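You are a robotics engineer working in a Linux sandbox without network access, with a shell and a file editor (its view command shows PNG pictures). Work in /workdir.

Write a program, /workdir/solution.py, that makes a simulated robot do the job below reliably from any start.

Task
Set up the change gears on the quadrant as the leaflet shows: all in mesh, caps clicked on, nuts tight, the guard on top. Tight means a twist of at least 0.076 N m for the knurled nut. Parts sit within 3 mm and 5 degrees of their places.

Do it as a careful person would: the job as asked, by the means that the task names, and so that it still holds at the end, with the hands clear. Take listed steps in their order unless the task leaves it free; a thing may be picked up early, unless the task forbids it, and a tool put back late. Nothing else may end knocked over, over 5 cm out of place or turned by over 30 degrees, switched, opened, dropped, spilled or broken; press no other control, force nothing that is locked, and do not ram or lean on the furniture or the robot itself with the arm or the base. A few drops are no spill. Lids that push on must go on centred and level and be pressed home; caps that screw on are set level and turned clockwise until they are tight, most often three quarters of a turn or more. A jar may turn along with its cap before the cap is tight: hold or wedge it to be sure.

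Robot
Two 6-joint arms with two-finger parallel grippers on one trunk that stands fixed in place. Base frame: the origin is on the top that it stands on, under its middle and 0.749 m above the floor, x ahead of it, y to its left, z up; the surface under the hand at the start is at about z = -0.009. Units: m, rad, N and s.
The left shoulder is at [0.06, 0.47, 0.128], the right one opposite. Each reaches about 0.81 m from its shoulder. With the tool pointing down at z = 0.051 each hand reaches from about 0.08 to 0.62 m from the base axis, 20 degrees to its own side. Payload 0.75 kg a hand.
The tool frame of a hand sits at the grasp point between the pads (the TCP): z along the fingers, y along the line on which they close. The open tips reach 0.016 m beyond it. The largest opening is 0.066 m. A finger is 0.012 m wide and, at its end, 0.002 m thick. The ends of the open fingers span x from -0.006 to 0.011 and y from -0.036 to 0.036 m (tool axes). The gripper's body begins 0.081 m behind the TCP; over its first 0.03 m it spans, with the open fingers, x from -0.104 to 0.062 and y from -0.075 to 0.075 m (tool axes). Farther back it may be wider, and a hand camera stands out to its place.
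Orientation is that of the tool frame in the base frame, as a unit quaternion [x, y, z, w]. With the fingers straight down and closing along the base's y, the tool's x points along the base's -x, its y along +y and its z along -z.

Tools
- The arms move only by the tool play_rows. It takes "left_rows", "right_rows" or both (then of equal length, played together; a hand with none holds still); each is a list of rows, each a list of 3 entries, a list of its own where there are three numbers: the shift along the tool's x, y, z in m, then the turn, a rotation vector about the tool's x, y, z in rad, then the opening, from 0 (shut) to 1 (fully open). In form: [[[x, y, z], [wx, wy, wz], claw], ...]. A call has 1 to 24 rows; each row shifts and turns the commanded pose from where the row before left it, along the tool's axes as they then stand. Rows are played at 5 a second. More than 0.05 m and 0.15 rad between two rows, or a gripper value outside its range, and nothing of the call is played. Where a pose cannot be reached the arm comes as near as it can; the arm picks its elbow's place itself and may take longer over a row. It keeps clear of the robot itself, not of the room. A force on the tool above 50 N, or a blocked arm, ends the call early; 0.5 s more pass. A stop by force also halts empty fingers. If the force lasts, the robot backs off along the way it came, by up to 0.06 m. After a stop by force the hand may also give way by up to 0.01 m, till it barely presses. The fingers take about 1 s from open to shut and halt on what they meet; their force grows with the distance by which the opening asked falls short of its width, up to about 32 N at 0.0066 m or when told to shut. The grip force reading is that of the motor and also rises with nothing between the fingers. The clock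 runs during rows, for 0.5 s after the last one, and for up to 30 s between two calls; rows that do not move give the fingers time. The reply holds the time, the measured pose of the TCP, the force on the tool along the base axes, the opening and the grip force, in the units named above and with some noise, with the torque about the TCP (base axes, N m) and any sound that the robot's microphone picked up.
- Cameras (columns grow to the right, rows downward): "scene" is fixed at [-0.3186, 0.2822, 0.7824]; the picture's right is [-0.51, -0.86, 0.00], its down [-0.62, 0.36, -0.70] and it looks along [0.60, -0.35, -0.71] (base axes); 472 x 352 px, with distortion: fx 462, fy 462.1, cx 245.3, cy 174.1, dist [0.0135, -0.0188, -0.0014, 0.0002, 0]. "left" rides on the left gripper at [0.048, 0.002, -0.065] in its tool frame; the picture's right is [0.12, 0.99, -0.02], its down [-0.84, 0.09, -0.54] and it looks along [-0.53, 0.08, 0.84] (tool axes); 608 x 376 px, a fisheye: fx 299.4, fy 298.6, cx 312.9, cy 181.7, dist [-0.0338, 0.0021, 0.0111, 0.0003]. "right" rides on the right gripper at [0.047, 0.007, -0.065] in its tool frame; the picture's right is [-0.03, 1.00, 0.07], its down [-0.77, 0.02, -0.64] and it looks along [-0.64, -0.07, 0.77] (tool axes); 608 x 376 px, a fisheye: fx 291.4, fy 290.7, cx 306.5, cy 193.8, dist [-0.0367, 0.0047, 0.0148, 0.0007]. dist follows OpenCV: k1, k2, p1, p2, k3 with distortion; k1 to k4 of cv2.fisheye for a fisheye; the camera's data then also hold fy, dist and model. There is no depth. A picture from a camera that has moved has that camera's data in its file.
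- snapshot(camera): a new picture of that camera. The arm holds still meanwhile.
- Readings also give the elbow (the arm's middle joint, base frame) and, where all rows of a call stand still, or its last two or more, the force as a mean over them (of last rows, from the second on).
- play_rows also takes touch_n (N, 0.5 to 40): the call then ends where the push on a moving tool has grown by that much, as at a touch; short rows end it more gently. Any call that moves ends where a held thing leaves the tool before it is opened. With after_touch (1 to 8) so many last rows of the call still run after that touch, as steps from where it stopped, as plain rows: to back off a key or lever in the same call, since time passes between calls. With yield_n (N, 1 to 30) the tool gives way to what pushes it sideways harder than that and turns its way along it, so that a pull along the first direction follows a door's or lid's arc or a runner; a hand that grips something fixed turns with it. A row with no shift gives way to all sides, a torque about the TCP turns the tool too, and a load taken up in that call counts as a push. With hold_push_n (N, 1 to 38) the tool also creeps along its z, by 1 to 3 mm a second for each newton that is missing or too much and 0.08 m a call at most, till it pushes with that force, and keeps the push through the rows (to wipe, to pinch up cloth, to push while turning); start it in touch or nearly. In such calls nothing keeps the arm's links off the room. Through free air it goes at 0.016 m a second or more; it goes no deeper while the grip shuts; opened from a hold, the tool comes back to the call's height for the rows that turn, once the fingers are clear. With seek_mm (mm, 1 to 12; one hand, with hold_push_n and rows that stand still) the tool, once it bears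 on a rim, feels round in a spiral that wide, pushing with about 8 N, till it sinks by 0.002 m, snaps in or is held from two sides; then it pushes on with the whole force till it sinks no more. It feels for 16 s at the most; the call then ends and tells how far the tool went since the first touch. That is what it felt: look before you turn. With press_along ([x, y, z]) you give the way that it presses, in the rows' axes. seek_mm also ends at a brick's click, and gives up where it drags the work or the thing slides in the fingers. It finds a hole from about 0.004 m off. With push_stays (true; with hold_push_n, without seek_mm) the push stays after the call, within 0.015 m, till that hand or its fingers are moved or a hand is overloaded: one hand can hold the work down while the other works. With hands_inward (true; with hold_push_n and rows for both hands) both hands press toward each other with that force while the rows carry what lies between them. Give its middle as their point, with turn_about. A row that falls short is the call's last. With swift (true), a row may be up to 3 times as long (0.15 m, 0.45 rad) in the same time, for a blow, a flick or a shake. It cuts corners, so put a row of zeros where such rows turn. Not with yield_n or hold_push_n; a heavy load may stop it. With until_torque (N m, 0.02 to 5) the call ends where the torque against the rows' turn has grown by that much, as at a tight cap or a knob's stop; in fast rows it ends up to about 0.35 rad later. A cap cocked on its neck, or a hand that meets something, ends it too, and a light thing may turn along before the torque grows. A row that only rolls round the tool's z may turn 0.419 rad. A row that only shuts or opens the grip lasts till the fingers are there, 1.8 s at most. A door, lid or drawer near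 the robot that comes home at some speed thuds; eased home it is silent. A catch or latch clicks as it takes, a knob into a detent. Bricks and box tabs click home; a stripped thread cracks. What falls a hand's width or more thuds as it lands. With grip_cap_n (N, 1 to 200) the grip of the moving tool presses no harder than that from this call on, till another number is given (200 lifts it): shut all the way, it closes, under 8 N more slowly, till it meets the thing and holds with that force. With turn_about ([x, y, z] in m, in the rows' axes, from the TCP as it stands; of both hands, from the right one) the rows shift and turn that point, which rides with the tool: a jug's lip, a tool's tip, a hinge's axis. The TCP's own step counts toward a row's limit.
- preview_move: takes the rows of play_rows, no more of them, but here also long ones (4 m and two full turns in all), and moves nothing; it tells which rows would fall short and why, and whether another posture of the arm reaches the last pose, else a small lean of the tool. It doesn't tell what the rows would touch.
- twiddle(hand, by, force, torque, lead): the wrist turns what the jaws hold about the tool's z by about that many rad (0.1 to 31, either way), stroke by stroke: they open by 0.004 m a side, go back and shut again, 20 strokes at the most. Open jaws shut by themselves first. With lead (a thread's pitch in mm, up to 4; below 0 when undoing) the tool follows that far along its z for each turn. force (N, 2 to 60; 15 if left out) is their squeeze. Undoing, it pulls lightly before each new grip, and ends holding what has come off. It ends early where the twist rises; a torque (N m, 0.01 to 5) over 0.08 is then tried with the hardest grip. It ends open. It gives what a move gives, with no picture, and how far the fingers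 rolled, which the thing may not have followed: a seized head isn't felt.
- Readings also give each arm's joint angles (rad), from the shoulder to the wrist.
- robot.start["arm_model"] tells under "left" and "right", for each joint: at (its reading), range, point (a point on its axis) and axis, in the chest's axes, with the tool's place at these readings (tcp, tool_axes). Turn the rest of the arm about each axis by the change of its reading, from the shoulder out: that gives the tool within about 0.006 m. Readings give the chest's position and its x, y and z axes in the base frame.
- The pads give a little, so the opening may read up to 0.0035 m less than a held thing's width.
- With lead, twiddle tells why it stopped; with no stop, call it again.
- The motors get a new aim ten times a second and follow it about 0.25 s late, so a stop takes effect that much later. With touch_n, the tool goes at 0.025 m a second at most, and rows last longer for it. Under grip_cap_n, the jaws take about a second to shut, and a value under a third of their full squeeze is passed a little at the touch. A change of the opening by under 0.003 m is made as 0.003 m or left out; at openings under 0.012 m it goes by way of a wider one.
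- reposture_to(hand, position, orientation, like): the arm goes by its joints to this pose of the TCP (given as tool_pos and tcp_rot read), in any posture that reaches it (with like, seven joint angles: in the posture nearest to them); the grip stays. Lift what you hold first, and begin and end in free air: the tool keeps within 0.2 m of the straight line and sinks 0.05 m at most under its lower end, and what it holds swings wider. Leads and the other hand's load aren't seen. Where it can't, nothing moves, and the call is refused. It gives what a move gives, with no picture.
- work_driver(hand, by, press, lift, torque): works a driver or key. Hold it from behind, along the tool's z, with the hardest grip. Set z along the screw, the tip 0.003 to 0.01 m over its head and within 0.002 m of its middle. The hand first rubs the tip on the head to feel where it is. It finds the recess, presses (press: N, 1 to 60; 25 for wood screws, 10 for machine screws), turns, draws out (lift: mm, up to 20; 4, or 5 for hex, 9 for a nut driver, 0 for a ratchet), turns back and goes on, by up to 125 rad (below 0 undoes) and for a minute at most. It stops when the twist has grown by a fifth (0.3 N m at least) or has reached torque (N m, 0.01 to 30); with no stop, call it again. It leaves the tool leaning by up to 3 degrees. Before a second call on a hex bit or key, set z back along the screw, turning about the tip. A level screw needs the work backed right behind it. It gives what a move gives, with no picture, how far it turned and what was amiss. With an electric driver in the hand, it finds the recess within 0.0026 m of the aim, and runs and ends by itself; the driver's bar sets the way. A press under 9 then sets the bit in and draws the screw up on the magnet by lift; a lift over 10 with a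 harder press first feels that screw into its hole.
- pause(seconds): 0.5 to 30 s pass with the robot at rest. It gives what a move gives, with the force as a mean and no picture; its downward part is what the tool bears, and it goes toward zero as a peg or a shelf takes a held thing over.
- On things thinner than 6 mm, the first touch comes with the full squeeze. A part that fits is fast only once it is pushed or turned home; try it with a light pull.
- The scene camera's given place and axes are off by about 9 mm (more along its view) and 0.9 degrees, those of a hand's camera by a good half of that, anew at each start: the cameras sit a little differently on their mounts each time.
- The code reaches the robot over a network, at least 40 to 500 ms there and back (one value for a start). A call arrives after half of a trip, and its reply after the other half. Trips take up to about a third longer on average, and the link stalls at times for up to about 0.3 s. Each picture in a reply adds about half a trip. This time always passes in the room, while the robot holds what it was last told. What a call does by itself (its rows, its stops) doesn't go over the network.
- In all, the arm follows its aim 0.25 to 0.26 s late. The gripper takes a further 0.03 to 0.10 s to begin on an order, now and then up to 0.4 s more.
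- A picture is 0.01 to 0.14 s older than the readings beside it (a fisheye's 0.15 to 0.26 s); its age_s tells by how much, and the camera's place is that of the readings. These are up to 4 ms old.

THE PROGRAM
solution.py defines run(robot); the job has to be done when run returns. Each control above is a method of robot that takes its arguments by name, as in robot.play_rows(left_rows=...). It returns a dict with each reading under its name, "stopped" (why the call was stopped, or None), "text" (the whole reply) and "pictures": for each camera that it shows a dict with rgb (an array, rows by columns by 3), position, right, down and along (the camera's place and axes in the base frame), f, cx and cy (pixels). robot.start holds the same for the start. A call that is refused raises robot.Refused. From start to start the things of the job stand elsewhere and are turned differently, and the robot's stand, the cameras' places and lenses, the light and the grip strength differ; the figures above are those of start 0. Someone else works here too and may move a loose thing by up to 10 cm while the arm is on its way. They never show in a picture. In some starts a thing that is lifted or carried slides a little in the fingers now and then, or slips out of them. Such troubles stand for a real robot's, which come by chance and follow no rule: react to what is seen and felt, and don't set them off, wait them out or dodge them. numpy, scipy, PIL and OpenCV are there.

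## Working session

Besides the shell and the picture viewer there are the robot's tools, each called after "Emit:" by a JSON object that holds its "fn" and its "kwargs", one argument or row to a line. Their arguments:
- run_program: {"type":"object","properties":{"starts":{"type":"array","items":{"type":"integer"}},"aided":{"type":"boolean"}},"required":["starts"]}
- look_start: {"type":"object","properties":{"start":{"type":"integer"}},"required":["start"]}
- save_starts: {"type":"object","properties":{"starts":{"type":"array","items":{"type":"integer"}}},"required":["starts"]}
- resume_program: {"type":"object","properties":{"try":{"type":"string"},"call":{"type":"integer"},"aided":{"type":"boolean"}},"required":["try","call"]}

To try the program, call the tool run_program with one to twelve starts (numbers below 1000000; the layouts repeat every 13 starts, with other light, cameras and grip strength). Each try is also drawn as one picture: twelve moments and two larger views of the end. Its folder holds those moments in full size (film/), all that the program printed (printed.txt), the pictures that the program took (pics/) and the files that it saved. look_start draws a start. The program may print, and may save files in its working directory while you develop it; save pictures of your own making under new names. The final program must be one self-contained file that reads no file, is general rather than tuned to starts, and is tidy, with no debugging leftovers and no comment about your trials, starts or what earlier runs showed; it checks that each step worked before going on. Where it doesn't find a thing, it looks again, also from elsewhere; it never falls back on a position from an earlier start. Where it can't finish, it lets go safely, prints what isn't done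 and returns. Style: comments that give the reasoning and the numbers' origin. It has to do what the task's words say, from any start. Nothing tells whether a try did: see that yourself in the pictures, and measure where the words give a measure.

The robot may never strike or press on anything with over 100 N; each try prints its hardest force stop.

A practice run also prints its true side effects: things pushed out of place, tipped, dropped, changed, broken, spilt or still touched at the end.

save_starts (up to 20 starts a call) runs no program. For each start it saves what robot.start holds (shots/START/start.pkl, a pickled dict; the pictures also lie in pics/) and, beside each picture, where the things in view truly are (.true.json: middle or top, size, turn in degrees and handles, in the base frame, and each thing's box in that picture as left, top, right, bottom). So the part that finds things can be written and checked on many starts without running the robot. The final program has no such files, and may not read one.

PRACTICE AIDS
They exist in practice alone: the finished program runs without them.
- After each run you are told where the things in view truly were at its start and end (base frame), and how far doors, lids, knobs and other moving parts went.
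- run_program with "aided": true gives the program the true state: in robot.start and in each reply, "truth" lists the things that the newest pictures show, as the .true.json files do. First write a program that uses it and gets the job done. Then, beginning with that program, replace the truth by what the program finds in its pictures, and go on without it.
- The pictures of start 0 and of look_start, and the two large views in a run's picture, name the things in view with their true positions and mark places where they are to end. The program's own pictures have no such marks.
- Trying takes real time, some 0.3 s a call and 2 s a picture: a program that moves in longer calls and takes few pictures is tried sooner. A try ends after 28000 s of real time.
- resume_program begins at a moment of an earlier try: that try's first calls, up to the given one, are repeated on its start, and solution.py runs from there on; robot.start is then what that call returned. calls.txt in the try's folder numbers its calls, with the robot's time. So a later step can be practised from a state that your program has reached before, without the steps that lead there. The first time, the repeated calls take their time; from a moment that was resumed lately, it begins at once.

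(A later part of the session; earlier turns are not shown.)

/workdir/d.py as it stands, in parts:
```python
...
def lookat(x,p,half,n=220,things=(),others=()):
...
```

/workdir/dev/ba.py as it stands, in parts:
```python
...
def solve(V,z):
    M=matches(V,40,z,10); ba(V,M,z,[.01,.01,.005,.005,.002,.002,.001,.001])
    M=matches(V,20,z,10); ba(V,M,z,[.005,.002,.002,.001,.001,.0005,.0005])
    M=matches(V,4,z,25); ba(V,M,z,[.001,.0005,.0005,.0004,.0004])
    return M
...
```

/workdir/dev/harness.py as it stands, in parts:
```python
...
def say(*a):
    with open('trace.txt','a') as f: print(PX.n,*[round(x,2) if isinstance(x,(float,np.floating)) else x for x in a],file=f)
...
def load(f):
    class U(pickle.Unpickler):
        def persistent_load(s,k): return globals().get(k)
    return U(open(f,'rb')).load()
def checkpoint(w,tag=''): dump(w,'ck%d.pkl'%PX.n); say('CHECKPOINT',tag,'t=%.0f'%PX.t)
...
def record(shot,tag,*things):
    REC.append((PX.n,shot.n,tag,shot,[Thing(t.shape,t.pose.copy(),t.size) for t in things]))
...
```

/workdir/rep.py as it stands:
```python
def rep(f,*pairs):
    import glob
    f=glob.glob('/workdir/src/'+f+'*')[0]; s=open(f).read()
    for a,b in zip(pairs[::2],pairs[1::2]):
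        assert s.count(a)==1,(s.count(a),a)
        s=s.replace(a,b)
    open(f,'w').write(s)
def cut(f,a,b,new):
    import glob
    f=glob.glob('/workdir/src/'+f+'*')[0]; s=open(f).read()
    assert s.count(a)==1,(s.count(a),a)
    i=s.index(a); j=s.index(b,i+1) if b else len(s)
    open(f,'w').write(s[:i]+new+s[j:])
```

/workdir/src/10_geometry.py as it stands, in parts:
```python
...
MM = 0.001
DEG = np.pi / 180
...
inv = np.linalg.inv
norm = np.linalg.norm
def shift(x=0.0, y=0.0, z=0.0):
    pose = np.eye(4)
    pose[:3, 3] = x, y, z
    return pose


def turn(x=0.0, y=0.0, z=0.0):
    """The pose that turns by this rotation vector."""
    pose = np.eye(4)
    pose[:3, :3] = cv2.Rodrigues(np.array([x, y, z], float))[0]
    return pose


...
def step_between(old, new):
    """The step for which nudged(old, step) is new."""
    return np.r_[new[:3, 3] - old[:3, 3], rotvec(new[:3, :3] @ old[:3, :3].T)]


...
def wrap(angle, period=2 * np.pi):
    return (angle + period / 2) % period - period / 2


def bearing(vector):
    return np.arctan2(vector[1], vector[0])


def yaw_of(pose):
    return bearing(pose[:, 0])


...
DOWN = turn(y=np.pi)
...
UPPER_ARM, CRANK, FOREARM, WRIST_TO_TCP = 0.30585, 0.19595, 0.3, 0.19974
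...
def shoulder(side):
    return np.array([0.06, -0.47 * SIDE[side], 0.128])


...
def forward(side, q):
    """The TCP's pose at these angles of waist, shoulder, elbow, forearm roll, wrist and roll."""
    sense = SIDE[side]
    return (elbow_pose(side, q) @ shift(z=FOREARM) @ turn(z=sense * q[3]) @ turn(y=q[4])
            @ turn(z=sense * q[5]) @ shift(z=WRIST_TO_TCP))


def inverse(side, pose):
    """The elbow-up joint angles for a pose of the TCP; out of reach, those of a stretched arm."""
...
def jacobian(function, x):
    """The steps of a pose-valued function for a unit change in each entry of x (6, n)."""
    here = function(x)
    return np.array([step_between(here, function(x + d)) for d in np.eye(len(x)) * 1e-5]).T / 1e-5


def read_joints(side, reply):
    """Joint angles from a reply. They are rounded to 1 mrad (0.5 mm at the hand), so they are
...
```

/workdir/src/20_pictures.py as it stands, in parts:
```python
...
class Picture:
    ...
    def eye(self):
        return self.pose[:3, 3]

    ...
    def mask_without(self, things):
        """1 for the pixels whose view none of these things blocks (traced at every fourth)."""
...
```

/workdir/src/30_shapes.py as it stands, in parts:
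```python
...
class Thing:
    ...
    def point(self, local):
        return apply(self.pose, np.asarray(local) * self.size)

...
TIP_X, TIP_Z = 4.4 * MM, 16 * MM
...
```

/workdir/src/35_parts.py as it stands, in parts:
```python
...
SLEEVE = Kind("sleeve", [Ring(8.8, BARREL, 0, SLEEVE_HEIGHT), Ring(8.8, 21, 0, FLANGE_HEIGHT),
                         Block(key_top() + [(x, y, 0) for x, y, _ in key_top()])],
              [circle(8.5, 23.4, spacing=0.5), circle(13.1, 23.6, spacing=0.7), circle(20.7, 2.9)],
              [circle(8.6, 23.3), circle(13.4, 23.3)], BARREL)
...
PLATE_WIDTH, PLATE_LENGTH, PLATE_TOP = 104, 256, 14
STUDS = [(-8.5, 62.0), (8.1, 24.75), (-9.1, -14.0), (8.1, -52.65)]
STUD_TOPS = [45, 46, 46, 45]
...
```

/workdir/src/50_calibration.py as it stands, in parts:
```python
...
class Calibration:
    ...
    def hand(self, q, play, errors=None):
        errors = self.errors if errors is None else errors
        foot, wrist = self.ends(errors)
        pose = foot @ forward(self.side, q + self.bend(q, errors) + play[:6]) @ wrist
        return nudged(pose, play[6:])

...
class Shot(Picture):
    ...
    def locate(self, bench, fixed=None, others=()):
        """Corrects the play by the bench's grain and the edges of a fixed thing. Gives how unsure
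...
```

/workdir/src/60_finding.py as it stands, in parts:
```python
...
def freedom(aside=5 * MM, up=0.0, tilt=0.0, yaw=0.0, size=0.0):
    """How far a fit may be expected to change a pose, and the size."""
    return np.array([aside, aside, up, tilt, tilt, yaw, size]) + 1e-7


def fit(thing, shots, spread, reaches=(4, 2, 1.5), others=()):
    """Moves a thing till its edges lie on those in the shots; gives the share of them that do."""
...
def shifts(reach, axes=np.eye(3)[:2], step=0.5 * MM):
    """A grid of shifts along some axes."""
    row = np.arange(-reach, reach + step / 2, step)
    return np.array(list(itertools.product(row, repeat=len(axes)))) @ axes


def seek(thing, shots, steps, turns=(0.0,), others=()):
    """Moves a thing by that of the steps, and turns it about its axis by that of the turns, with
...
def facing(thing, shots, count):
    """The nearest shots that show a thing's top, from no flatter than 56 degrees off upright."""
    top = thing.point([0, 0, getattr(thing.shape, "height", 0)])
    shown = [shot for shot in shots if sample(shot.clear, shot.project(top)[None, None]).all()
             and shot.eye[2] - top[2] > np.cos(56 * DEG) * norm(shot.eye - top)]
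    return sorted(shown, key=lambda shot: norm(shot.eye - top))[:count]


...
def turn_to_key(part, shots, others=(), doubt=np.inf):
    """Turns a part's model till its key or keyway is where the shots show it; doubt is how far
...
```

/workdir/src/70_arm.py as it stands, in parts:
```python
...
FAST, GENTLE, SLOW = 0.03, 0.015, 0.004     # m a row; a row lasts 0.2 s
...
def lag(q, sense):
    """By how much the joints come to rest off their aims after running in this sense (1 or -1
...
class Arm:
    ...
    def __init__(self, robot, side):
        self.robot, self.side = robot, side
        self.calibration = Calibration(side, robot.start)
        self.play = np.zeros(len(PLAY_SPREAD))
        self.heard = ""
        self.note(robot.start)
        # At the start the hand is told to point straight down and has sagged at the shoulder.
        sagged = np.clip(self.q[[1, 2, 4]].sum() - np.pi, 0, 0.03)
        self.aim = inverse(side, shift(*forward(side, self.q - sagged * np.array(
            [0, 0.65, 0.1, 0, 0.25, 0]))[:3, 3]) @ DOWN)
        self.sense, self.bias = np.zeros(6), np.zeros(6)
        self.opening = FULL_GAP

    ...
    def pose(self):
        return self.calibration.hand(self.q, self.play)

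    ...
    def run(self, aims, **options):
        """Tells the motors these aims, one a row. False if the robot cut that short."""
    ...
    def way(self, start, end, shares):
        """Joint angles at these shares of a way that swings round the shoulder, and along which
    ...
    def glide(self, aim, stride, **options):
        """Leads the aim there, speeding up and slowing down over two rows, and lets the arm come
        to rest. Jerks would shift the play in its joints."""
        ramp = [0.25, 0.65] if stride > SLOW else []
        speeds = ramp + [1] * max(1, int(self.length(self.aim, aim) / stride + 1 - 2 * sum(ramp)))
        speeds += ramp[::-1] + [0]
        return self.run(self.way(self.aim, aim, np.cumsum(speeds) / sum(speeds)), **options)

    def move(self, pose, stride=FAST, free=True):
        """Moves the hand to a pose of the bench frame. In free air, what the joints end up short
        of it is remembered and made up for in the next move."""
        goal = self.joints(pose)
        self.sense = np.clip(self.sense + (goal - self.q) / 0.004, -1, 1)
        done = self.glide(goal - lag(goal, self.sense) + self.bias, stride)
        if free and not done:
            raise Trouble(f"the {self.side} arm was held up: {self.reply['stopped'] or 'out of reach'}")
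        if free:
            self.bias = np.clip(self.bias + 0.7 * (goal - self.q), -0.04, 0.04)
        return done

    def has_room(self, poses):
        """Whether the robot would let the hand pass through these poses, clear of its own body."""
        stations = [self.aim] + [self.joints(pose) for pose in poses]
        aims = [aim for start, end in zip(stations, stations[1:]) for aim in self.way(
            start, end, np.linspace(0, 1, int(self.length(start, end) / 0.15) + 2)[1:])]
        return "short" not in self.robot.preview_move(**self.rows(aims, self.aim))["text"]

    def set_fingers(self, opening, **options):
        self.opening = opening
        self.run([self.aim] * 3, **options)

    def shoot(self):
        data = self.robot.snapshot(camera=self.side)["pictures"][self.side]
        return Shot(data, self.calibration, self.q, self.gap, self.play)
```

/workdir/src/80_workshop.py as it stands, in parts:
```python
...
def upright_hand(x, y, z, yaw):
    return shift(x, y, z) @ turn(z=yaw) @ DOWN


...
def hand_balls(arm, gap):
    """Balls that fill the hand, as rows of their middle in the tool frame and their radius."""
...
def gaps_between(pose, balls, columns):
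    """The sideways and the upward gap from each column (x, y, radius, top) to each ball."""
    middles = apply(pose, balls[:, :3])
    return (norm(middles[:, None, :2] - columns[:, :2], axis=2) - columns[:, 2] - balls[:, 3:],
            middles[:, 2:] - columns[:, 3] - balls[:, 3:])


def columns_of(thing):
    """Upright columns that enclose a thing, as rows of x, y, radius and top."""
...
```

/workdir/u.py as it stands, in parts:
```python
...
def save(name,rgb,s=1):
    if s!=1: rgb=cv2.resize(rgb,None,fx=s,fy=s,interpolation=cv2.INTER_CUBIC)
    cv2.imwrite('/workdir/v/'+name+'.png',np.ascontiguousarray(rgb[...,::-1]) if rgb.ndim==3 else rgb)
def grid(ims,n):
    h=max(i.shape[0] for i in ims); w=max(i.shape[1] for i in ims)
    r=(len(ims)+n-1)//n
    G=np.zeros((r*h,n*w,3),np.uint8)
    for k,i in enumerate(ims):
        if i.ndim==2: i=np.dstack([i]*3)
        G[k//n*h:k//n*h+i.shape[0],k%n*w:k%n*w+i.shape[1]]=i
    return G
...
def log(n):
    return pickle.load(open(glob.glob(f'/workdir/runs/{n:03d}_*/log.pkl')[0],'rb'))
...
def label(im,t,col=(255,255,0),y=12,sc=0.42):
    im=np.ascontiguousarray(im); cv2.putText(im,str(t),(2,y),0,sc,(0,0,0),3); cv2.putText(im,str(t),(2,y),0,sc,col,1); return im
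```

Emit:
{"fn": "run_program", "kwargs": {
  "starts": [2],
  "aided": true
}}

```text
start 2: the program ran to its end; ended at 170 s after 138 calls; force stops 0; side effects: none; picture: runs/008_start2/film.png
truly, at the start (base frame, m): black change wheel middle [0.071, -0.326, 0.003], turned -129.0 degrees; red change wheel middle [0.321, 0.058, 0.003], turned 14.0 degrees; gold change wheel middle [0.134, -0.174, 0.003], turned 159.0 degrees; green change wheel middle [0.146, 0.197, 0.003], turned -137.0 degrees; silver change wheel middle [0.36, 0.154, 0.003], turned -8.0 degrees; blue change wheel middle [0.156, 0.063, 0.003], turned 175.0 degrees; keyed sleeve middle [0.352, -0.39, 0.01], turned -90.0 degrees; keyed sleeve middle [0.168, -0.111, 0.01], turned 18.0 degrees; keyed sleeve middle [0.287, -0.177, 0.01], turned 153.0 degrees; keyed sleeve middle [0.247, -0.212, 0.01], turned 177.0 degrees; spacing collar middle [0.236, 0.176, 0.003], turned -100.0 degrees; spacing collar middle [0.178, -0.234, 0.003], turned -103.0 degrees; gear guard middle [0.383, -0.113, 0.012], turned -101.0 degrees; knurled nut middle [0.264, -0.339, 0.009], turned 170.0 degrees; retaining cap middle [0.413, 0.221, 0.004], turned 120.0 degrees; knurled nut middle [0.328, -0.017, 0.009], turned -94.0 degrees
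truly, at the end (base frame, m): black change wheel middle [0.071, -0.326, 0.003], turned -129.0 degrees; red change wheel middle [0.321, 0.058, 0.003], turned 14.0 degrees; gold change wheel middle [0.134, -0.174, 0.003], turned 159.0 degrees; green change wheel middle [0.146, 0.197, 0.003], turned -137.0 degrees; silver change wheel middle [0.36, 0.154, 0.003], turned -8.0 degrees; blue change wheel middle [0.156, 0.063, 0.003], turned 175.0 degrees; keyed sleeve middle [0.352, -0.39, 0.01], turned -90.0 degrees; keyed sleeve middle [0.168, -0.111, 0.01], turned 18.0 degrees; keyed sleeve middle [0.287, -0.177, 0.01], turned 153.0 degrees; keyed sleeve middle [0.247, -0.212, 0.01], turned 177.0 degrees; spacing collar middle [0.236, 0.176, 0.003], turned -100.0 degrees; spacing collar middle [0.178, -0.234, 0.003], turned -103.0 degrees; gear guard middle [0.383, -0.113, 0.012], turned -101.0 degrees; knurled nut middle [0.264, -0.339, 0.009], turned 170.0 degrees; retaining cap middle [0.413, 0.221, 0.004], turned 120.0 degrees; knurled nut middle [0.328, -0.017, 0.009], turned -94.0 degrees
calls 138 real 149 cpu 30
```

```bash
cd /workdir && cat runs/008_start2/trace.txt && python - <<'E'
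from rep import *
rep('70','''    def has_room(''','''    def correction(self, grip, pose):
        """The changes of the joints that bring something held at grip to a pose, its tilt aside.
        The waist and the elbow are left out: one slip of theirs is a millimetre or more."""
        def held(q):
            return self.calibration.hand(q, self.play) @ grip

        change, joints, axes = np.zeros(6), [1, 3, 4, 5], [0, 1, 2, 5]
        for _ in range(2):
            rows = jacobian(held, self.q + change)[np.ix_(axes, joints)]
            change[joints] += np.linalg.solve(rows, step_between(held(self.q + change), pose)[axes])
        return change

    def line_up(self, grip, pose, aside=0.3 * MM, yaw=0.5 * DEG):
        """Sets the wrist so that the shoulder alone will lower what is held at grip to the pose.
        A joint that is told to go a little way sticks or jumps; so each is drawn back and runs
        in to its new aim, where it stops much the same every time."""
        limits = np.array([np.inf] * 3 + [aside / WRIST_TO_TCP] * 2 + [yaw])
        for _ in range(8):
            change = self.correction(grip, pose)
            say('  lu',change[[1,3,4,5]]*1000)
            off = abs(change) > limits
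            if not off.any():
                break
            self.sense[off] = np.where(self.sense[off] < 0, -1, 1)
            self.bias += change * off
            aim = self.aim + change * off
            self.run([aim - back * self.sense * off for back in (0.022, 0.022, 0.011, 0, 0)])

    def has_room(''')
open('src/80_workshop.py','a').write('''
    def look(self, arm, *held):
        """A new picture from a hand, which also corrects where the hand is held to be."""
        shot = arm.shoot()
        shot.clear = shot.mask_without([shot.hand, self.quadrant, *held])
        shot.doubt = shot.locate(self.grain, self.quadrant, [*self.fitted, *held])
        arm.play = shot.play
        return shot

    def columns(self, but=()):
        return np.vstack([columns_of(thing) for thing in [self.quadrant, *self.loose, *self.fitted]
                          if thing not in but])

    def route(self, arm, pose, balls):
        """The stations of a way up, across and down that clears everything by 15 mm."""
        ends = arm.pose, pose
        level = [shift(z=max(ends[0][2, 3], ends[1][2, 3]) - end[2, 3]) @ end for end in ends]
        columns, rise = self.columns(), 0.0
        for q in arm.way(*map(arm.joints, level), np.linspace(0, 1, 60)):
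            aside, up = gaps_between(arm.calibration.hand(q, arm.play), balls, columns)
            rise = max(rise, 20 * MM - up[aside < 15 * MM].min(initial=1))
        first, second = (shift(z=rise) @ end for end in level)
        return ([first] * int(first[2, 3] > ends[0][2, 3] + MM) + [second]
                + [pose] * int(second[2, 3] > pose[2, 3] + 0.1 * MM))

    def travel(self, arm, pose, load=np.zeros((0, 4))):
        for station in self.route(arm, pose, np.vstack([hand_balls(arm, arm.gap), load])):
            arm.move(station)
''')
E
cat > /tmp/e.py <<'E'
def err(arm,pose): return step_between(pose,arm.pose)*1000
def main(robot,w):
    arm=w.arms[1]; rng=np.random.default_rng(0)
    for k in range(6):
        P=upright_hand(*(w.quadrant.pose[:2,3]+[0,rng.uniform(-.2,0)]),0.115,rng.uniform(0,2))
        w.travel(arm,shift(z=.04)@P); say('t',err(arm,shift(z=.04)@P))
        arm.move(shift(z=.02)@P,GENTLE); say('a',err(arm,shift(z=.02)@P))
        arm.move(P,SLOW); say('b',err(arm,P),arm.bias*1000,arm.sense)
        arm.line_up(shift(z=.02),shift(z=-.003)@P@shift(z=.02))
        p=arm.pose; x=w.look(arm); say('look',err(arm,p),x.doubt*1000)
        q=arm.q; a=arm.aim
        for i in (1,2,3,4): arm.run([a+np.eye(6)[1]*.002*i]*2); say(' sh',(arm.q-q)*1000)
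E
./mk /tmp/e.py 008 138
```

```text
138 [ 0.24 -0.06] 0.97 [('silve', 0.87), ('red w', 0.78), ('sleev', 0.76), ('guard', 0.75), ('cap', 0.75), ('green', 0.74), ('blue ', 0.73), ('cap', 0.72), ('sleev', 0.71), ('sleev', 0.7), ('sleev', 0.69), ('colla', 0.69), ('colla', 0.68), ('gold ', 0.66), ('nut', 0.61), ('nut', 0.59), ('black', 0.55), ('nut', 0.47), ('nut', 0.41), ('sleev', 0.41)]
138 CHECKPOINT  t=170
```

Emit:
{"fn": "resume_program", "kwargs": {
  "try": "008_start2",
  "call": 138
}}

```text
start 2: the program ran to its end; ended at 316 s after 86 calls; force stops 0; side effects: none; picture: runs/009_start2/film.png
truly, at the start (base frame, m): black change wheel middle [0.071, -0.326, 0.003], turned -129.0 degrees; red change wheel middle [0.321, 0.058, 0.003], turned 14.0 degrees; gold change wheel middle [0.134, -0.174, 0.003], turned 159.0 degrees; green change wheel middle [0.146, 0.197, 0.003], turned -137.0 degrees; silver change wheel middle [0.36, 0.154, 0.003], turned -8.0 degrees; blue change wheel middle [0.156, 0.063, 0.003], turned 175.0 degrees; keyed sleeve middle [0.352, -0.39, 0.01], turned -90.0 degrees; keyed sleeve middle [0.168, -0.111, 0.01], turned 18.0 degrees; keyed sleeve middle [0.287, -0.177, 0.01], turned 153.0 degrees; keyed sleeve middle [0.247, -0.212, 0.01], turned 177.0 degrees; spacing collar middle [0.236, 0.176, 0.003], turned -100.0 degrees; spacing collar middle [0.178, -0.234, 0.003], turned -103.0 degrees; gear guard middle [0.383, -0.113, 0.012], turned -101.0 degrees; knurled nut middle [0.264, -0.339, 0.009], turned 170.0 degrees; retaining cap middle [0.413, 0.221, 0.004], turned 120.0 degrees; knurled nut middle [0.328, -0.017, 0.009], turned -94.0 degrees
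truly, at the end (base frame, m): black change wheel middle [0.071, -0.326, 0.003], turned -129.0 degrees; red change wheel middle [0.321, 0.058, 0.003], turned 14.0 degrees; gold change wheel middle [0.134, -0.174, 0.003], turned 159.0 degrees; green change wheel middle [0.146, 0.197, 0.003], turned -137.0 degrees; silver change wheel middle [0.36, 0.154, 0.003], turned -8.0 degrees; blue change wheel middle [0.156, 0.063, 0.003], turned 175.0 degrees; keyed sleeve middle [0.168, -0.111, 0.01], turned 18.0 degrees; keyed sleeve middle [0.287, -0.177, 0.01], turned 153.0 degrees; keyed sleeve middle [0.247, -0.212, 0.01], turned 177.0 degrees; spacing collar middle [0.236, 0.176, 0.003], turned -100.0 degrees; spacing collar middle [0.178, -0.234, 0.003], turned -103.0 degrees; gear guard middle [0.383, -0.113, 0.012], turned -101.0 degrees; knurled nut middle [0.264, -0.339, 0.009], turned 170.0 degrees; retaining cap middle [0.413, 0.221, 0.004], turned 120.0 degrees; knurled nut middle [0.328, -0.017, 0.009], turned -94.0 degrees; retaining cap middle [0.141, -0.351, 0.004], turned -65.0 degrees
calls 224 real 80 cpu 2
```

```bash
cd /workdir && head -48 runs/009_start2/trace.txt | sed 's/  */ /g'; tail -n +49 runs/009_start2/trace.txt | grep -v ' sh' | sed 's/  */ /g'; tail -2 runs/009_start2/calls.txt; ls runs/009_start2/pics | tail -3
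```

```text
140 t [-0.28 0. -0.58 1.17 -4.29 3.35]
141 a [-0.93 0.43 0.89 2.21 -0.56 3.97]
142 b [-0.23 -0.72 -0.03 2.3 -0.82 0.82] [-3.39 -1.76 -0.28 2.66 2.31 -0.85] [-0.09 1. 1. -0.28 -1. 0.68]
142 lu [ 7.79 0.68 -4.43 0.56]
143 lu [ 1.15 1.35 -8.66 -4.82]
144 lu [ 1.38 0.94 -0.86 -3.28]
145 look [ 0.19 -0.37 -0.24 -0.1 1.09 0.12] 0.08
146 sh [-0.43 -0. 0.37 0.07 -4.15 -2.08]
147 sh [-0.43 -0. 0.37 0.07 -4.15 -2.08]
148 sh [-0.86 0.13 0.43 0.06 -7.06 -1.67]
149 sh [ -2.69 1.05 1.2 0.56 -10.72 -3.65]
151 t [ 1.92 1.16 0.81 8.55 -6.63 3.7 ]
152 a [ 0.09 -1.1 -0.38 -2.47 -0.03 -10.9 ]
153 b [-1.57 0.63 0.03 -1.12 -1.38 5.32] [-4.77 -3.62 1.47 4.17 0.03 -7.91] [ 0.17 1. 1. -0.57 -1. -1. ]
153 lu [10.79 -7.8 -3.97 8.49]
154 lu [ 7.03 -3.46 -6.2 13.46]
155 lu [ 5.97 2.01 -1.3 -1.04]
156 lu [ 1.83 -1.23 2.02 -1.1 ]
157 lu [ 1.79 1.99 -6.74 1.14]
158 lu [ 2.11 -1.78 4.11 -3.57]
159 lu [ 1.76 -1.16 -5.1 1.61]
160 lu [1.91 1.57 1.76 1.84]
162 look [-0.03 0.18 0.3 -1.13 -0.95 -0.5 ] 0.11
163 sh [0. 0. 0. 0. 0. 0.]
164 sh [ 0.45 0.06 -0. -1.86 -0.4 -0.19]
165 sh [ 0.45 0.06 -0. -1.86 -0.4 -0.19]
166 sh [ 0.26 1.19 0.75 -1.95 -0.89 1.8 ]
168 t [ 1.29 -0.47 -0.58 5.57 0.42 -4.11]
169 a [ 0.12 1.79 -1.36 0.52 2.34 1.43]
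170 b [-0.48 0.41 -0.25 -0.09 2.78 1.13] [-0.63 -6.92 4.06 -3.86 -2.57 2.22] [ 0.93 1. 1. -0.31 -1. -0.24]
170 lu [ 6.64 -3.1 -0.43 2.06]
171 lu [ 2.75 4.7 -1.69 -0.36]
172 lu [ 3.06 -2.69 -3.64 -2.18]
173 lu [ 2.99 2.86 -0.67 3.75]
174 lu [ 3.12 -3.44 0.52 0.35]
175 lu [ 2.26 1.26 3.02 -2.32]
176 lu [ 0.62 4.12 -9.52 -2.06]
177 lu [ 0.96 2.32 -1.9 0.39]
179 look [ 0.05 -0.07 -0.44 -1.37 -0.88 1.78] 0.1
180 sh [ 0.37 -0.19 0.69 -1.4 -3.11 2.11]
181 sh [ 0.36 0.06 0.77 -1.37 -10.62 2.17]
182 sh [ 0.36 0.06 0.77 -1.37 -10.62 2.17]
183 sh [ 0.1 0.4 0.65 -1.13 -11.84 2.79]
185 t [-0.51 -1.44 0.9 7.29 -1.51 -8.47]
186 a [ 0.47 0.65 1.35 4.69 -1.09 2.18]
187 b [ 0.76 -0.74 -0.12 1.38 -3.44 0.43] [ 2.19 2.35 -5.43 2.13 3.73 0.67] [-0.24 1. 1. -0.62 -1. 0.4 ]
187 lu [ 7.66 5.24 -2.34 -1.45]
188 lu [ 4.19 -0.7 -4.27 -2.65]
189 lu [-0.56 0.24 -8.19 -4.04]
190 lu [-2.78 -1.01 3.87 -3.69]
191 lu [-2.91 -0.54 3.07 -3.6 ]
192 lu [-2.89 -0.42 1.42 -1.69]
193 look [ 0.18 0.22 0.28 0.65 1.63 -0.96] 0.07
199 t [-0.28 0.32 -0.06 1.77 0.91 4.66]
200 a [ 0.29 0.73 -0.36 1.78 -1.27 -3.4 ]
201 b [-0.56 -0.37 -0.15 -2.94 1.3 1.17] [ 1.62 -4.86 0.65 6. -0.33 1.43] [-1. 1. 1. -0.94 -1. -0.62]
201 lu [ 7.8 -1.44 -4.29 1.69]
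202 lu [ 3.1 -4.01 -10.49 5.27]
203 lu [ 2.98 -0.75 8.79 1.19]
204 lu [ 2.9 0.48 -5.69 1.54]
205 lu [ 2.28 -0.04 -0.36 3.36]
206 look [ 0.02 -0.1 -0.18 0.84 0.72 -0.07] 0.09
212 t [-1.37 1.35 0.08 4.43 0.32 3.92]
213 a [-1.1 0.41 0.07 1.43 1.6 -2.56]
214 b [ 0.76 0.05 -0.33 1.23 -2.65 -2.93] [-1.04 -6.02 2.74 0.39 0.82 -2.47] [-0.2 1. 1. -0.06 -1. -0.01]
214 lu [ 6.44 3.4 0.86 -4. ]
215 lu [-0.12 0.18 -5.68 -0.48]
216 lu [-0.32 1.88 -2.82 1.18]
217 lu [-0.43 -5. -1.48 2.74]
218 lu [-0.52 3.83 2.47 -0.06]
219 lu [-1.71 0.77 0.05 -0.83]
220 look [-0.04 -0.06 0.19 -0.56 -1.77 -1.35] 0.11
223 314.7 s play_rows
224 315.9 s play_rows
239_right.png
255_right.json
255_right.png
```

```bash
cd /workdir && cat >> d.py <<'E'
def series(n,side,aim):
    A=forward(side,aim); R=[]
    for k,name,kw,r in log(n):
        if name=='play_rows' and side+'_rows' in kw:
            for p,w,g in kw[side+'_rows']: A=A@shift(*p)@turn(*w)
            q=read_joints(side,r); J=jacobian(lambda x:forward(side,x),q)
            R.append((k,r['time_s'],inverse(side,A),q,-J.T@np.r_[r[side+'_wrist_force'],r[side+'_torque']]))
            if r['stopped']: A=forward(side,q)
    return [np.array(x) for x in zip(*R)]
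E
cat > /tmp/a.py <<'E'
exec(open('/workdir/d.py').read())
w=load('runs/008_start2/ck138.pkl')
k,t,a,q,tau=series(9,'right',w.arms[1].aim)
for j in range(6):
    A=np.c_[(a-q)[:,j],np.ones(len(k))]; x=np.linalg.lstsq(A,tau[:,j],rcond=None)[0]; print(j,x,(A@x-tau[:,j]).std().round(3),tau[:,j].min().round(2),tau[:,j].max().round(2))
np.set_printoptions(precision=1)
for i in range(3,40): print(k[i],(a[i]-a[i-1])*1000,(a[i]-q[i])*1000,tau[i]*10)
E
python /tmp/a.py | sed 's/  */ /g'
```

```text
0 [21.82 0.02] 0.234 -0.45 0.69
1 [78.43 0.89] 0.513 -1.98 1.49
2 [171.47 0.32] 0.931 -2.88 2.77
3 [24.62 -0.05] 0.125 -0.37 0.33
4 [44.73 0. ] 0.582 -1.54 1.71
5 [ 0.88 -0.01] 0.027 -0.07 0.05
142 [ -2.9 22.3 42.6 -0.7 -63.3 2.5] [-3.5 -0.5 -0.3 1.7 -3.6 1.6] [-0.9 12.4 13.3 0.6 0.3 0.1]
143 [ 0. 0. 0. 0. -4.4 0. ] [ -3.1 -7.7 0.4 1.7 -13.3 -3.1] [ 1.1 0.7 -12.6 1.7 -10.8 0.4]
144 [ 0. 0. 0. -0. -8.7 -0. ] [ -3.4 -7.7 0.7 1.8 -14.6 -2. ] [-1.9 6.6 -3.5 0.4 -7.7 0.5]
146 [ 0. 2. -0. 0. 0. -0.] [ -2.9 -5.7 0.3 1.7 -10.4 0. ] [-1.6 8.7 9.3 1. -0.1 0.5]
147 [ 0. 2. 0. -0. -0. -0.] [ -2.9 -3.7 0.3 1.7 -10.4 0. ] [-3.3 7.6 4.7 -0.5 -2.4 0.2]
148 [ 0. 2. -0. 0. -0. 0.] [-2.5 -1.8 0.3 1.7 -7.5 -0.4] [-3.4 10.9 9.9 -0.7 -0.8 0. ]
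149 [-0. 2. 0. -0. 0. -0.] [-0.7 -0.7 -0.5 1.2 -3.8 1.6] [ 3.7 14.9 13. 3.3 -1. 0. ]
150 [ -3.6 -63.6 -108.8 0.3 131. -0. ] [ -3.3 -29.3 -8.4 0.6 -2.4 -3.1] [ 1.3 -19.8 -12.8 1.2 3.8 0.4]
151 [-193.6 -317.8 383.7 -4.8 -41.4 310.6] [ -2.7 -20.1 6.2 -1.4 -4.2 5.7] [-2.8 -1.1 20.3 -0.7 14.9 0.1]
152 [ 4.1 38.3 50.8 -0.1 -64.6 4.6] [-0.1 -2.6 3.4 0.4 -7.2 -6.2] [ 2.1 10.7 12.1 1.9 0.4 0.3]
153 [ 2.3 26.4 44.1 2.5 -71.8 -13. ] [ -6.4 -1.2 2.5 3. -7.1 -11.6] [ 3.6 10.2 12.5 1.9 -1.2 -0.1]
154 [ 0. -0. 0. -7.8 -4. 0. ] [ -6.5 -4.8 2.3 -0.3 -13. -6.8] [ 1.2 4. -5.4 -1. -8.3 -0.5]
155 [ 0. -0. 0. -3.5 -6.2 13.5] [ -5.3 -6.2 2.7 0. -14.8 -6. ] [-2.2 4.6 5.2 -2.7 -2.2 -0.3]
156 [-0. 0. 0. 2. 0. -0.] [-5.1 -6.3 -1.5 -1.5 -5.7 -5.7] [-3. 0.5 -5.1 -3.7 -4.2 -0.5]
157 [-0. -0. 0. 0. 2. -0.] [ -3.2 -6.3 -1.4 -1. -12.5 -0.5] [-3.7 -3.1 -1.9 -1.7 -2. 0.3]
158 [-0. -0. 0. 2. -6.7 -0. ] [-3.4 -6.1 -1.4 -2.4 -8.4 -5.5] [ 2.6 3.4 -4.4 0.5 -7.6 -0.2]
159 [-0. 0. -0. -1.8 4.1 -0. ] [ -3.7 -6.3 -1.6 -3.1 -13.3 -0.9] [-1.2 -0.1 -3.4 -2.1 -4.8 -0.4]
160 [ 0. -0. 0. -0. -5.1 0. ] [ -3.4 -6.1 -1.5 -0.9 -11.6 -0. ] [-3. -0.8 0.9 -3.2 -1.4 -0.2]
161 [ 0. 0. -0. 1.6 1.8 -0. ] [-1.3 -6.2 -1.5 -2.9 -8.2 -0.7] [-0.2 1.3 5.5 -1.5 0.5 -0.7]
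163 [ 0. 2. 0. -0. 0. 0.] [-1.3 -4.2 -1.5 -2.9 -8.2 -0.7] [-1.2 2.4 7.1 -1.9 0.8 -0.4]
164 [-0. 2. -0. 0. 0. -0.] [-1.8 -2.2 -1.5 -1. -7.8 -0.5] [-0.7 -0.4 -5.9 -2. -1.2 -0.2]
165 [0. 2. 0. 0. 0. 0.] [-1.8 -0.2 -1.5 -1. -7.8 -0.5] [-1.4 3.5 0.8 -1.9 -2.2 -0.6]
166 [-0. 2. 0. -0. -0. 0.] [-1.6 0.6 -2.3 -0.9 -7.3 -2.5] [ 0.6 3.3 -1.7 -1.1 -6. -0.4]
167 [ -3.2 -69.6 -109.7 -5. 144.9 4.1] [ -2.4 -17.3 -8.5 0.9 -5.3 -6.5] [ 0.7 -13.3 -11.2 -1.3 4.3 -0.3]
168 [ 235.8 434.6 -499.8 14. 86.3 -1570.5] [ 3.9 -0.7 -14.6 1.8 -0. -2.7] [ 0.9 -4.8 -27.4 -0.9 -15.4 -0.2]
169 [ 3.4 16.2 58.1 -4.1 -64.3 1.9] [ 2. -8.3 6.1 -1.9 -8.5 -0.5] [ 1.2 10.6 9.9 0.8 -0.6 -0.2]
170 [ -0.3 13.6 46.6 -3.5 -60.6 2.7] [ 1.7 -7.8 6. -5.6 -10. 2. ] [ 2.1 12. 10.8 0.1 -0.3 -0.2]
171 [ 0. 0. 0. -3.1 0. -0. ] [ 1.9 -8.2 1. -1.3 -4.7 -0.1] [ 0.2 4.5 0.7 -0.9 0. -0.3]
172 [-0. 0. -0. 4.7 -1.7 -0. ] [ 1.8 -8.4 1.7 -3.7 -9.2 -2.2] [-1.7 10.3 3.8 -1.2 -4.5 -0. ]
173 [ 0. -0. 0. -2.7 -3.6 0. ] [ 1.7 -8.2 1.3 -0.7 -9.4 3.7] [-2.5 3.3 0.7 -1.7 -2.3 0.2]
174 [-0. 0. 0. 2.9 -0. -0. ] [ 1.5 -8.2 1.4 -3.8 -8.3 -0. ] [ 2.1 7.6 7.6 0. -0.6 -0.6]
175 [ 0. 0. -0. -3.4 0. 0. ] [ 1.9 -8.1 -0. -3.3 -4. -2.1] [ 0.9 9.5 9.5 -0.3 2.6 -0.1]
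176 [ 0. -0. 0. 0. 3. 0.] [ 1.8 -8.3 -2.1 -0.3 -10.7 -2. ] [ 0.3 3.2 3. 0.7 -1.5 0. ]
177 [-0. 0. -0. 4.1 -9.5 -0. ] [ 1.4 -8.1 -1.8 2.8 -13.1 -0.2] [ 4.5 2.4 -2.7 1.1 -5.3 -0.5]
178 [ 0. 0. 0. 2.3 -1.9 0. ] [ 1.6 -8.1 -1.5 1.4 -14.6 0.2] [ 0.2 0.7 -11.8 -1. -10.8 -0.1]
180 [ 0. 2. -0. -0. 0. 0.] [ 1.3 -6. -2.2 2.8 -11.5 -1.9] [ 3.7 1.4 -7. 0.4 -7.7 -0.3]
181 [-0. 2. 0. 0. 0. -0.] [ 1.3 -4.2 -2.3 2.8 -4. -2. ] [ 2.1 11.3 10.9 0.5 -0.1 -0.2]
```

```bash
cd /workdir && python - <<'E'
from rep import *
cut('70','    def correction(','    def has_room(','''    def miss(self, pose):
        """The step that would bring the fingertips to where they are at this pose of the hand."""
        tips = shift(z=TIP_Z)
        return step_between(self.pose @ tips, pose @ tips)

    def settle(self, pose, aside=0.6 * MM, up=1.5 * MM):
        """Moves slowly to a pose in free air, and again while the sticky joints leave it off."""
        for _ in range(7):
            self.move(pose, SLOW)
            miss = self.miss(pose)
            if norm(miss[:2]) < aside and abs(miss[2]) < up and norm(miss[3:]) < 0.8 * DEG:
                break
        say('  settle',_,miss*1000)

''')
rep('70','''        self.sense = np.clip(self.sense + (goal - self.q) / 0.004, -1, 1)
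        done = self.glide(goal - lag(goal, self.sense) + self.bias, stride)''','''        sense = np.clip((goal - self.q) / 0.012, -1, 1)
        done = self.glide(goal - lag(goal, sense) + self.bias, stride)''','self.sense, self.bias = np.zeros(6), np.zeros(6)','self.bias = np.zeros(6)','0.7 * (goal','0.5 * (goal')
E
cat >> d.py <<'E'
def recs(n,start=''):
    d=glob.glob('/workdir/runs/%03d_start%s'%(n,start if start!='' else '*'))[0]; R=load(d+'/rec.pkl')
    k=[int(l.split()[0]) for l in open(d+'/calls.txt') if 'snapshot' in l]; F=sorted([f for f in glob.glob(d+'/pics/*.png') if '/000_' not in f],key=lambda f:int(f.split('/')[-1].split('_')[0]))
    own=[e[0] for e in pickle.load(open(d+'/log.pkl','rb')) if e[1]=='snapshot']; P=dict(zip(own[::-1],F[::-1]))
    for r in R:
        if r[1] in P and not hasattr(r[3],'rgb'): r[3].rgb=np.ascontiguousarray(cv2.imread(P[r[1]])[...,::-1]); r[3].clear=np.ones((376,608),np.uint8)
    return R
def show(R,half=.03,n=250,cols=7,name='a',dots=True):
    save(name,grid([label(lookat(x,T[0].point([0,0,getattr(T[0].shape,'height',0)/3]),half or T[0].shape.radius+.012,n,T if dots else (),T),'%d %s'%(k,tag)) for _,k,tag,x,T in R],min(cols,len(R))))
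E
cat > /tmp/e.py <<'E'
def st(arm): return 'gap %.2f gf %.1f F'%(arm.gap*1000,arm.reply[arm.side+'_grasp_force']),arm.reply.get(arm.side+'_mean force',arm.reply[arm.side+'_wrist_force'])
def inhand(w,arm,part,grip,tag):
    part.pose=arm.pose@grip; x=w.look(arm,part); part.pose=x.hand.pose@grip
    a=fit(part,[x],freedom(.002,.0005,.03),(4,2,1.5),w.fitted); g=inv(x.hand.pose)@part.pose; say(tag,'fit',a,'doubt',x.doubt*1000,'grip',step_between(grip,g)*1000); record(x,tag,part); return g
def main(robot,w):
    arm=w.arms[1]; w.loose=w.loose[:17]
    for k,part in enumerate([p for p in w.loose if p.shape is SLEEVE]):
        turn_to_key(part,facing(part,w.shots,6))
        h=bearing(part.pose[:2,3]-shoulder('right')[:2])
        def gp(): return upright_hand(*part.pose[:2,3],0.007+TIP_Z,h+wrap(yaw_of(part.pose)-h,np.pi))@shift(x=-.003)
        w.travel(arm,shift(z=.035)@gp()); x=w.look(arm)
        seek(part,[x],shifts(.002)); a=fit(part,[x],freedom()); m=turn_to_key(part,[x]+facing(part,w.shots,5)); record(x,'close',part); say('close',a,m,yaw_of(part.pose)/DEG)
        if a<.45: continue
        w.loose.remove(part); arm.opening=.034
        arm.move(shift(z=.022)@gp(),GENTLE); arm.settle(gp()); p0=arm.pose
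        arm.set_fingers(0); say('shut',*st(arm),step_between(p0,arm.pose)*1000); grip=inv(arm.pose)@part.pose
        inhand(w,arm,part,grip,'shut')
        seat=shift(*w.quadrant.point(np.r_[STUDS[k],PLATE_TOP]*MM)); top=(STUD_TOPS[k]-PLATE_TOP)*MM*w.size
        seat=seat@turn(z=1.0-yaw_of(inv(grip)@DOWN))
        w.travel(arm,shift(z=top+.02)@seat@inv(grip),np.array([[0,0,.02,.011]]))
        grip=inhand(w,arm,part,grip,'above')
        arm.settle(shift(z=top+.003)@seat@inv(grip))
        grip=inhand(w,arm,part,grip,'hover')
        arm.settle(shift(z=top+.003)@seat@inv(grip))
        for z in (top-.003,top-.008,top-.016,.006,-.003):
            arm.move(shift(z=z)@seat@inv(grip),SLOW,False); e=step_between(seat,arm.pose@grip); say('z',z*1000,e*1000,*st(arm))
            if e[2]>z+.006: break
        grip=inhand(w,arm,part,grip,'seated')
        arm.set_fingers(.03); arm.move(shift(z=.03)@arm.pose,GENTLE); x=w.look(arm); part.pose=seat; a=fit(part,[x],freedom(.0003,.003)); m=turn_to_key(part,[x]); say('left',a,m,step_between(seat,part.pose)*1000); record(x,'left',part); w.fitted.append(part)
        checkpoint(w)
E
./mk /tmp/e.py 008 138
```

```text
(no output)
```

Emit:
{"fn": "resume_program", "kwargs": {
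  "try": "008_start2",
  "call": 138
}}

```text
start 2: the program ran to its end; ended at 362 s after 125 calls; force stops 0; side effects: the hand isn't clear of train sleeve1; picture: runs/010_start2/film.png
truly, at the start (base frame, m): black change wheel middle [0.071, -0.326, 0.003], turned -129.0 degrees; red change wheel middle [0.321, 0.058, 0.003], turned 14.0 degrees; gold change wheel middle [0.134, -0.174, 0.003], turned 159.0 degrees; green change wheel middle [0.146, 0.197, 0.003], turned -137.0 degrees; silver change wheel middle [0.36, 0.154, 0.003], turned -8.0 degrees; blue change wheel middle [0.156, 0.063, 0.003], turned 175.0 degrees; keyed sleeve middle [0.352, -0.39, 0.01], turned -90.0 degrees; keyed sleeve middle [0.168, -0.111, 0.01], turned 18.0 degrees; keyed sleeve middle [0.287, -0.177, 0.01], turned 153.0 degrees; keyed sleeve middle [0.247, -0.212, 0.01], turned 177.0 degrees; spacing collar middle [0.236, 0.176, 0.003], turned -100.0 degrees; spacing collar middle [0.178, -0.234, 0.003], turned -103.0 degrees; gear guard middle [0.383, -0.113, 0.012], turned -101.0 degrees; knurled nut middle [0.264, -0.339, 0.009], turned 170.0 degrees; retaining cap middle [0.413, 0.221, 0.004], turned 120.0 degrees; knurled nut middle [0.328, -0.017, 0.009], turned -94.0 degrees
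truly, at the end (base frame, m): black change wheel middle [0.071, -0.326, 0.003], turned -129.0 degrees; red change wheel middle [0.321, 0.058, 0.003], turned 14.0 degrees; gold change wheel middle [0.134, -0.174, 0.003], turned 159.0 degrees; green change wheel middle [0.146, 0.197, 0.003], turned -137.0 degrees; silver change wheel middle [0.36, 0.154, 0.003], turned -8.0 degrees; blue change wheel middle [0.156, 0.063, 0.003], turned 175.0 degrees; keyed sleeve middle [0.222, -0.075, 0.024], turned -121.0 degrees; keyed sleeve middle [0.237, -0.114, 0.024], turned 70.0 degrees; keyed sleeve middle [0.241, -0.039, 0.024], turned -121.0 degrees; keyed sleeve middle [0.208, -0.028, 0.021], turned 69.0 degrees; spacing collar middle [0.236, 0.176, 0.003], turned -100.0 degrees; spacing collar middle [0.178, -0.234, 0.003], turned -103.0 degrees; gear guard middle [0.383, -0.113, 0.012], turned -101.0 degrees; knurled nut middle [0.264, -0.339, 0.009], turned 170.0 degrees; retaining cap middle [0.413, 0.221, 0.004], turned 120.0 degrees; knurled nut middle [0.328, -0.017, 0.009], turned -94.0 degrees
calls 263 real 156 cpu 5
```

```bash
cd /workdir && cat > tr <<'E'
#!/bin/bash
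cat /workdir/runs/$(printf %03d $1)_start${2:-*}/trace.txt | sed 's/  */ /g; s/\[ /[/g; s/ \]/]/g'
E
chmod +x tr; ./tr 10; python -c "
exec(open('d.py').read()); show(recs(10),cols=6,n=280,half=.025)"
```

```text
141 close 0.64 0.41 178.0
149 settle 6 [-6.17 0.95 -2.56 -9.12 7.64 34.85]
150 shut gap 12.20 gf 32.8 F [4.55, 1.59, 7.5] [-19.31 5.93 -5.16 -20.21 23.82 110.67]
151 shut fit 0.12 doubt 0.09 grip [0.14 0.25 0.04 -1.64 -12.05 0.11]
155 above fit 0.26 doubt 0.1 grip [-0.52 -0.29 -0. 12.14 -5.13 0.34]
162 settle 6 [-0.51 1.37 0.75 5.73 3.19 0.8]
163 hover fit 0.16 doubt 0.09 grip [0.38 -0.42 -0.02 18.21 -5.19 0.49]
166 settle 2 [0.15 -0.41 -0.54 -2.79 0.02 3.39]
167 z 27.06 [0.51 2.33 32.62 12.69 -3.24 -3.9] gap 12.20 gf 32.8 F [-1.2, -4.7, 1.0]
168 z 22.06 [0.48 2.48 29.32 13.51 -3.93 -3.92] gap 12.20 gf 33.0 F [-2.9, -5.5, 6.4]
169 seated fit 0.14 doubt 0.1 grip [0.25 -0.05 0.01 6.93 -3.99 -0.01]
172 left 0.27 0.02 [0.09 0.02 1.12 -0. 0. -1047.2]
172 CHECKPOINT t=221
175 close 0.62 0.42 152.0
183 settle 6 [0.32 -0.02 0.54 0.58 -2.59 -3.02]
184 shut gap 12.50 gf 32.5 F [3.48, 4.87, -1.17] [0.58 -0.54 0.19 1.85 1.77 -6.31]
185 shut fit 0.46 doubt 0.08 grip [-0.29 -0.18 0.25 -1.63 -0.28 -0.]
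189 above fit 0.55 doubt 0.1 grip [-0.11 -0.09 -0.16 -8.18 -7.43 -0.02]
194 settle 4 [0.23 0.05 -0.31 0.57 -1.77 0.62]
195 hover fit 0.54 doubt 0.09 grip [-0.15 0.22 0.12 -12.35 -2.39 -0.14]
196 settle 0 [0.46 0.05 -0.2 -0.3 6.42 2.3]
197 z 28.03 [-0.95 1.86 29.86 8.19 -4.8 -2.56] gap 12.50 gf 33.1 F [1.0, 1.0, 4.1]
198 z 23.03 [-0.77 1.35 24.39 5.19 -0.19 4.09] gap 12.50 gf 33.4 F [0.0, 1.2, 3.5]
199 z 15.03 [-0.29 0.15 14.82 0.9 -0.31 1.52] gap 12.50 gf 33.2 F [0.3, 0.8, 3.1]
200 z 6.0 [-0.27 -0.03 6.35 3.64 -1.49 -2.01] gap 12.50 gf 33.1 F [1.8, 1.1, 4.0]
201 z -3.0 [-0.03 0.08 0.7 0.68 -0.22 -5.28] gap 12.50 gf 33.2 F [-0.7, -2.3, 8.3]
202 seated fit 0.43 doubt 0.08 grip [-0.21 0.22 0.22 -18.67 -0.6 -0.26]
205 left 0.65 0.08 [0.3 0.18 -1.27 0. 0. 52.36]
205 CHECKPOINT t=271
209 close 0.62 0.3 -91.0
211 settle 0 [0.09 -0.12 -0.84 0.73 0.87 1.33]
212 shut gap 12.50 gf 32.4 F [0.83, 0.7, 4.36] [0.35 0.1 -0.39 1.18 -3.07 1.53]
213 shut fit 0.59 doubt 0.12 grip [-0.27 -0.33 0.3 2.75 3.39 -0.01]
217 above fit 0.57 doubt 0.1 grip [-0.09 -0.17 -0.13 -5.53 -0.55 0.]
223 settle 5 [0.17 -0.36 -0.21 -1. 2.14 -0.02]
224 hover fit 0.56 doubt 0.08 grip [-0.02 -0.1 -0.03 5.22 -1.53 0.]
226 settle 1 [0.19 -0.51 -0.07 -2.23 1.54 -1.86]
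227 z 28.03 [-0.28 -0.32 26.72 -4.38 1.24 1.3] gap 12.50 gf 33.2 F [-1.3, -2.1, 0.8]
228 z 23.03 [-0.15 0.29 25.61 -3.62 0.56 2.16] gap 12.50 gf 32.8 F [-0.3, 0.0, 2.9]
229 z 15.03 [0.02 -0.16 13.3 -1.15 0.08 1.12] gap 12.50 gf 32.6 F [-1.5, 0.0, 2.4]
230 z 6.0 [-0.24 -0.14 4.43 -4.55 1.48 1.38] gap 12.50 gf 32.9 F [1.6, 2.3, 2.0]
231 z -3.0 [0.05 0.33 0.1 -0.76 -0.07 1.53] gap 12.50 gf 33.2 F [1.1, 2.4, 13.0]
232 seated fit 0.52 doubt 0.07 grip [0.05 0.06 0.15 -10.43 18.24 -0.12]
235 left 0.63 0.15 [0.17 0.2 -0.82 0. -0. 52.36]
235 CHECKPOINT t=319
239 close 0.64 0.13 -174.0
242 settle 1 [0.02 0.46 -0.28 -0.37 0.32 -2.93]
243 shut gap 12.20 gf 32.2 F [-1.8, -4.74, -0.5] [-0.83 0.13 0.15 0.19 3.64 1.81]
244 shut fit 0.55 doubt 0.14 grip [-0.41 -0.21 -0.12 -3.29 6.99 0.]
248 above fit 0.53 doubt 0.08 grip [0.9 -0.27 -0.11 2.44 54.45 -0.23]
252 settle 3 [0.09 -0.24 -0.08 -0.96 0.41 0.89]
253 hover fit 0.52 doubt 0.08 grip [0.05 -0.02 -0.01 1.84 4.33 -0.08]
254 settle 0 [0.14 -0.43 -0.3 2.83 0.07 -0.46]
255 z 27.06 [-0.91 -1.04 28.84 0.41 -1.28 -0.39] gap 12.20 gf 32.6 F [-0.2, -0.5, 2.0]
256 z 22.06 [-0.16 0.13 24.15 3.81 -3.2 -0.21] gap 12.20 gf 32.9 F [-0.3, 0.0, 3.3]
257 z 14.06 [0.2 -0.59 15.58 5.93 -4.27 -1.7] gap 12.20 gf 33.2 F [0.7, 1.1, 4.0]
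258 z 6.0 [0.2 -0.51 8.68 5.15 -3.89 -1.17] gap 12.20 gf 32.6 F [0.8, 0.3, 3.3]
259 z -3.0 [-0.16 -0.54 -0.19 3.49 -2.9 -5.56] gap 12.20 gf 32.8 F [0.7, -1.7, 6.4]
260 seated fit 0.54 doubt 0.06 grip [-0.46 -0.11 -0.12 6.4 12.5 -0.33]
263 left 0.65 0.08 [0.21 -0.01 -1.1 0. -0. 2338.74]
263 CHECKPOINT t=362
```

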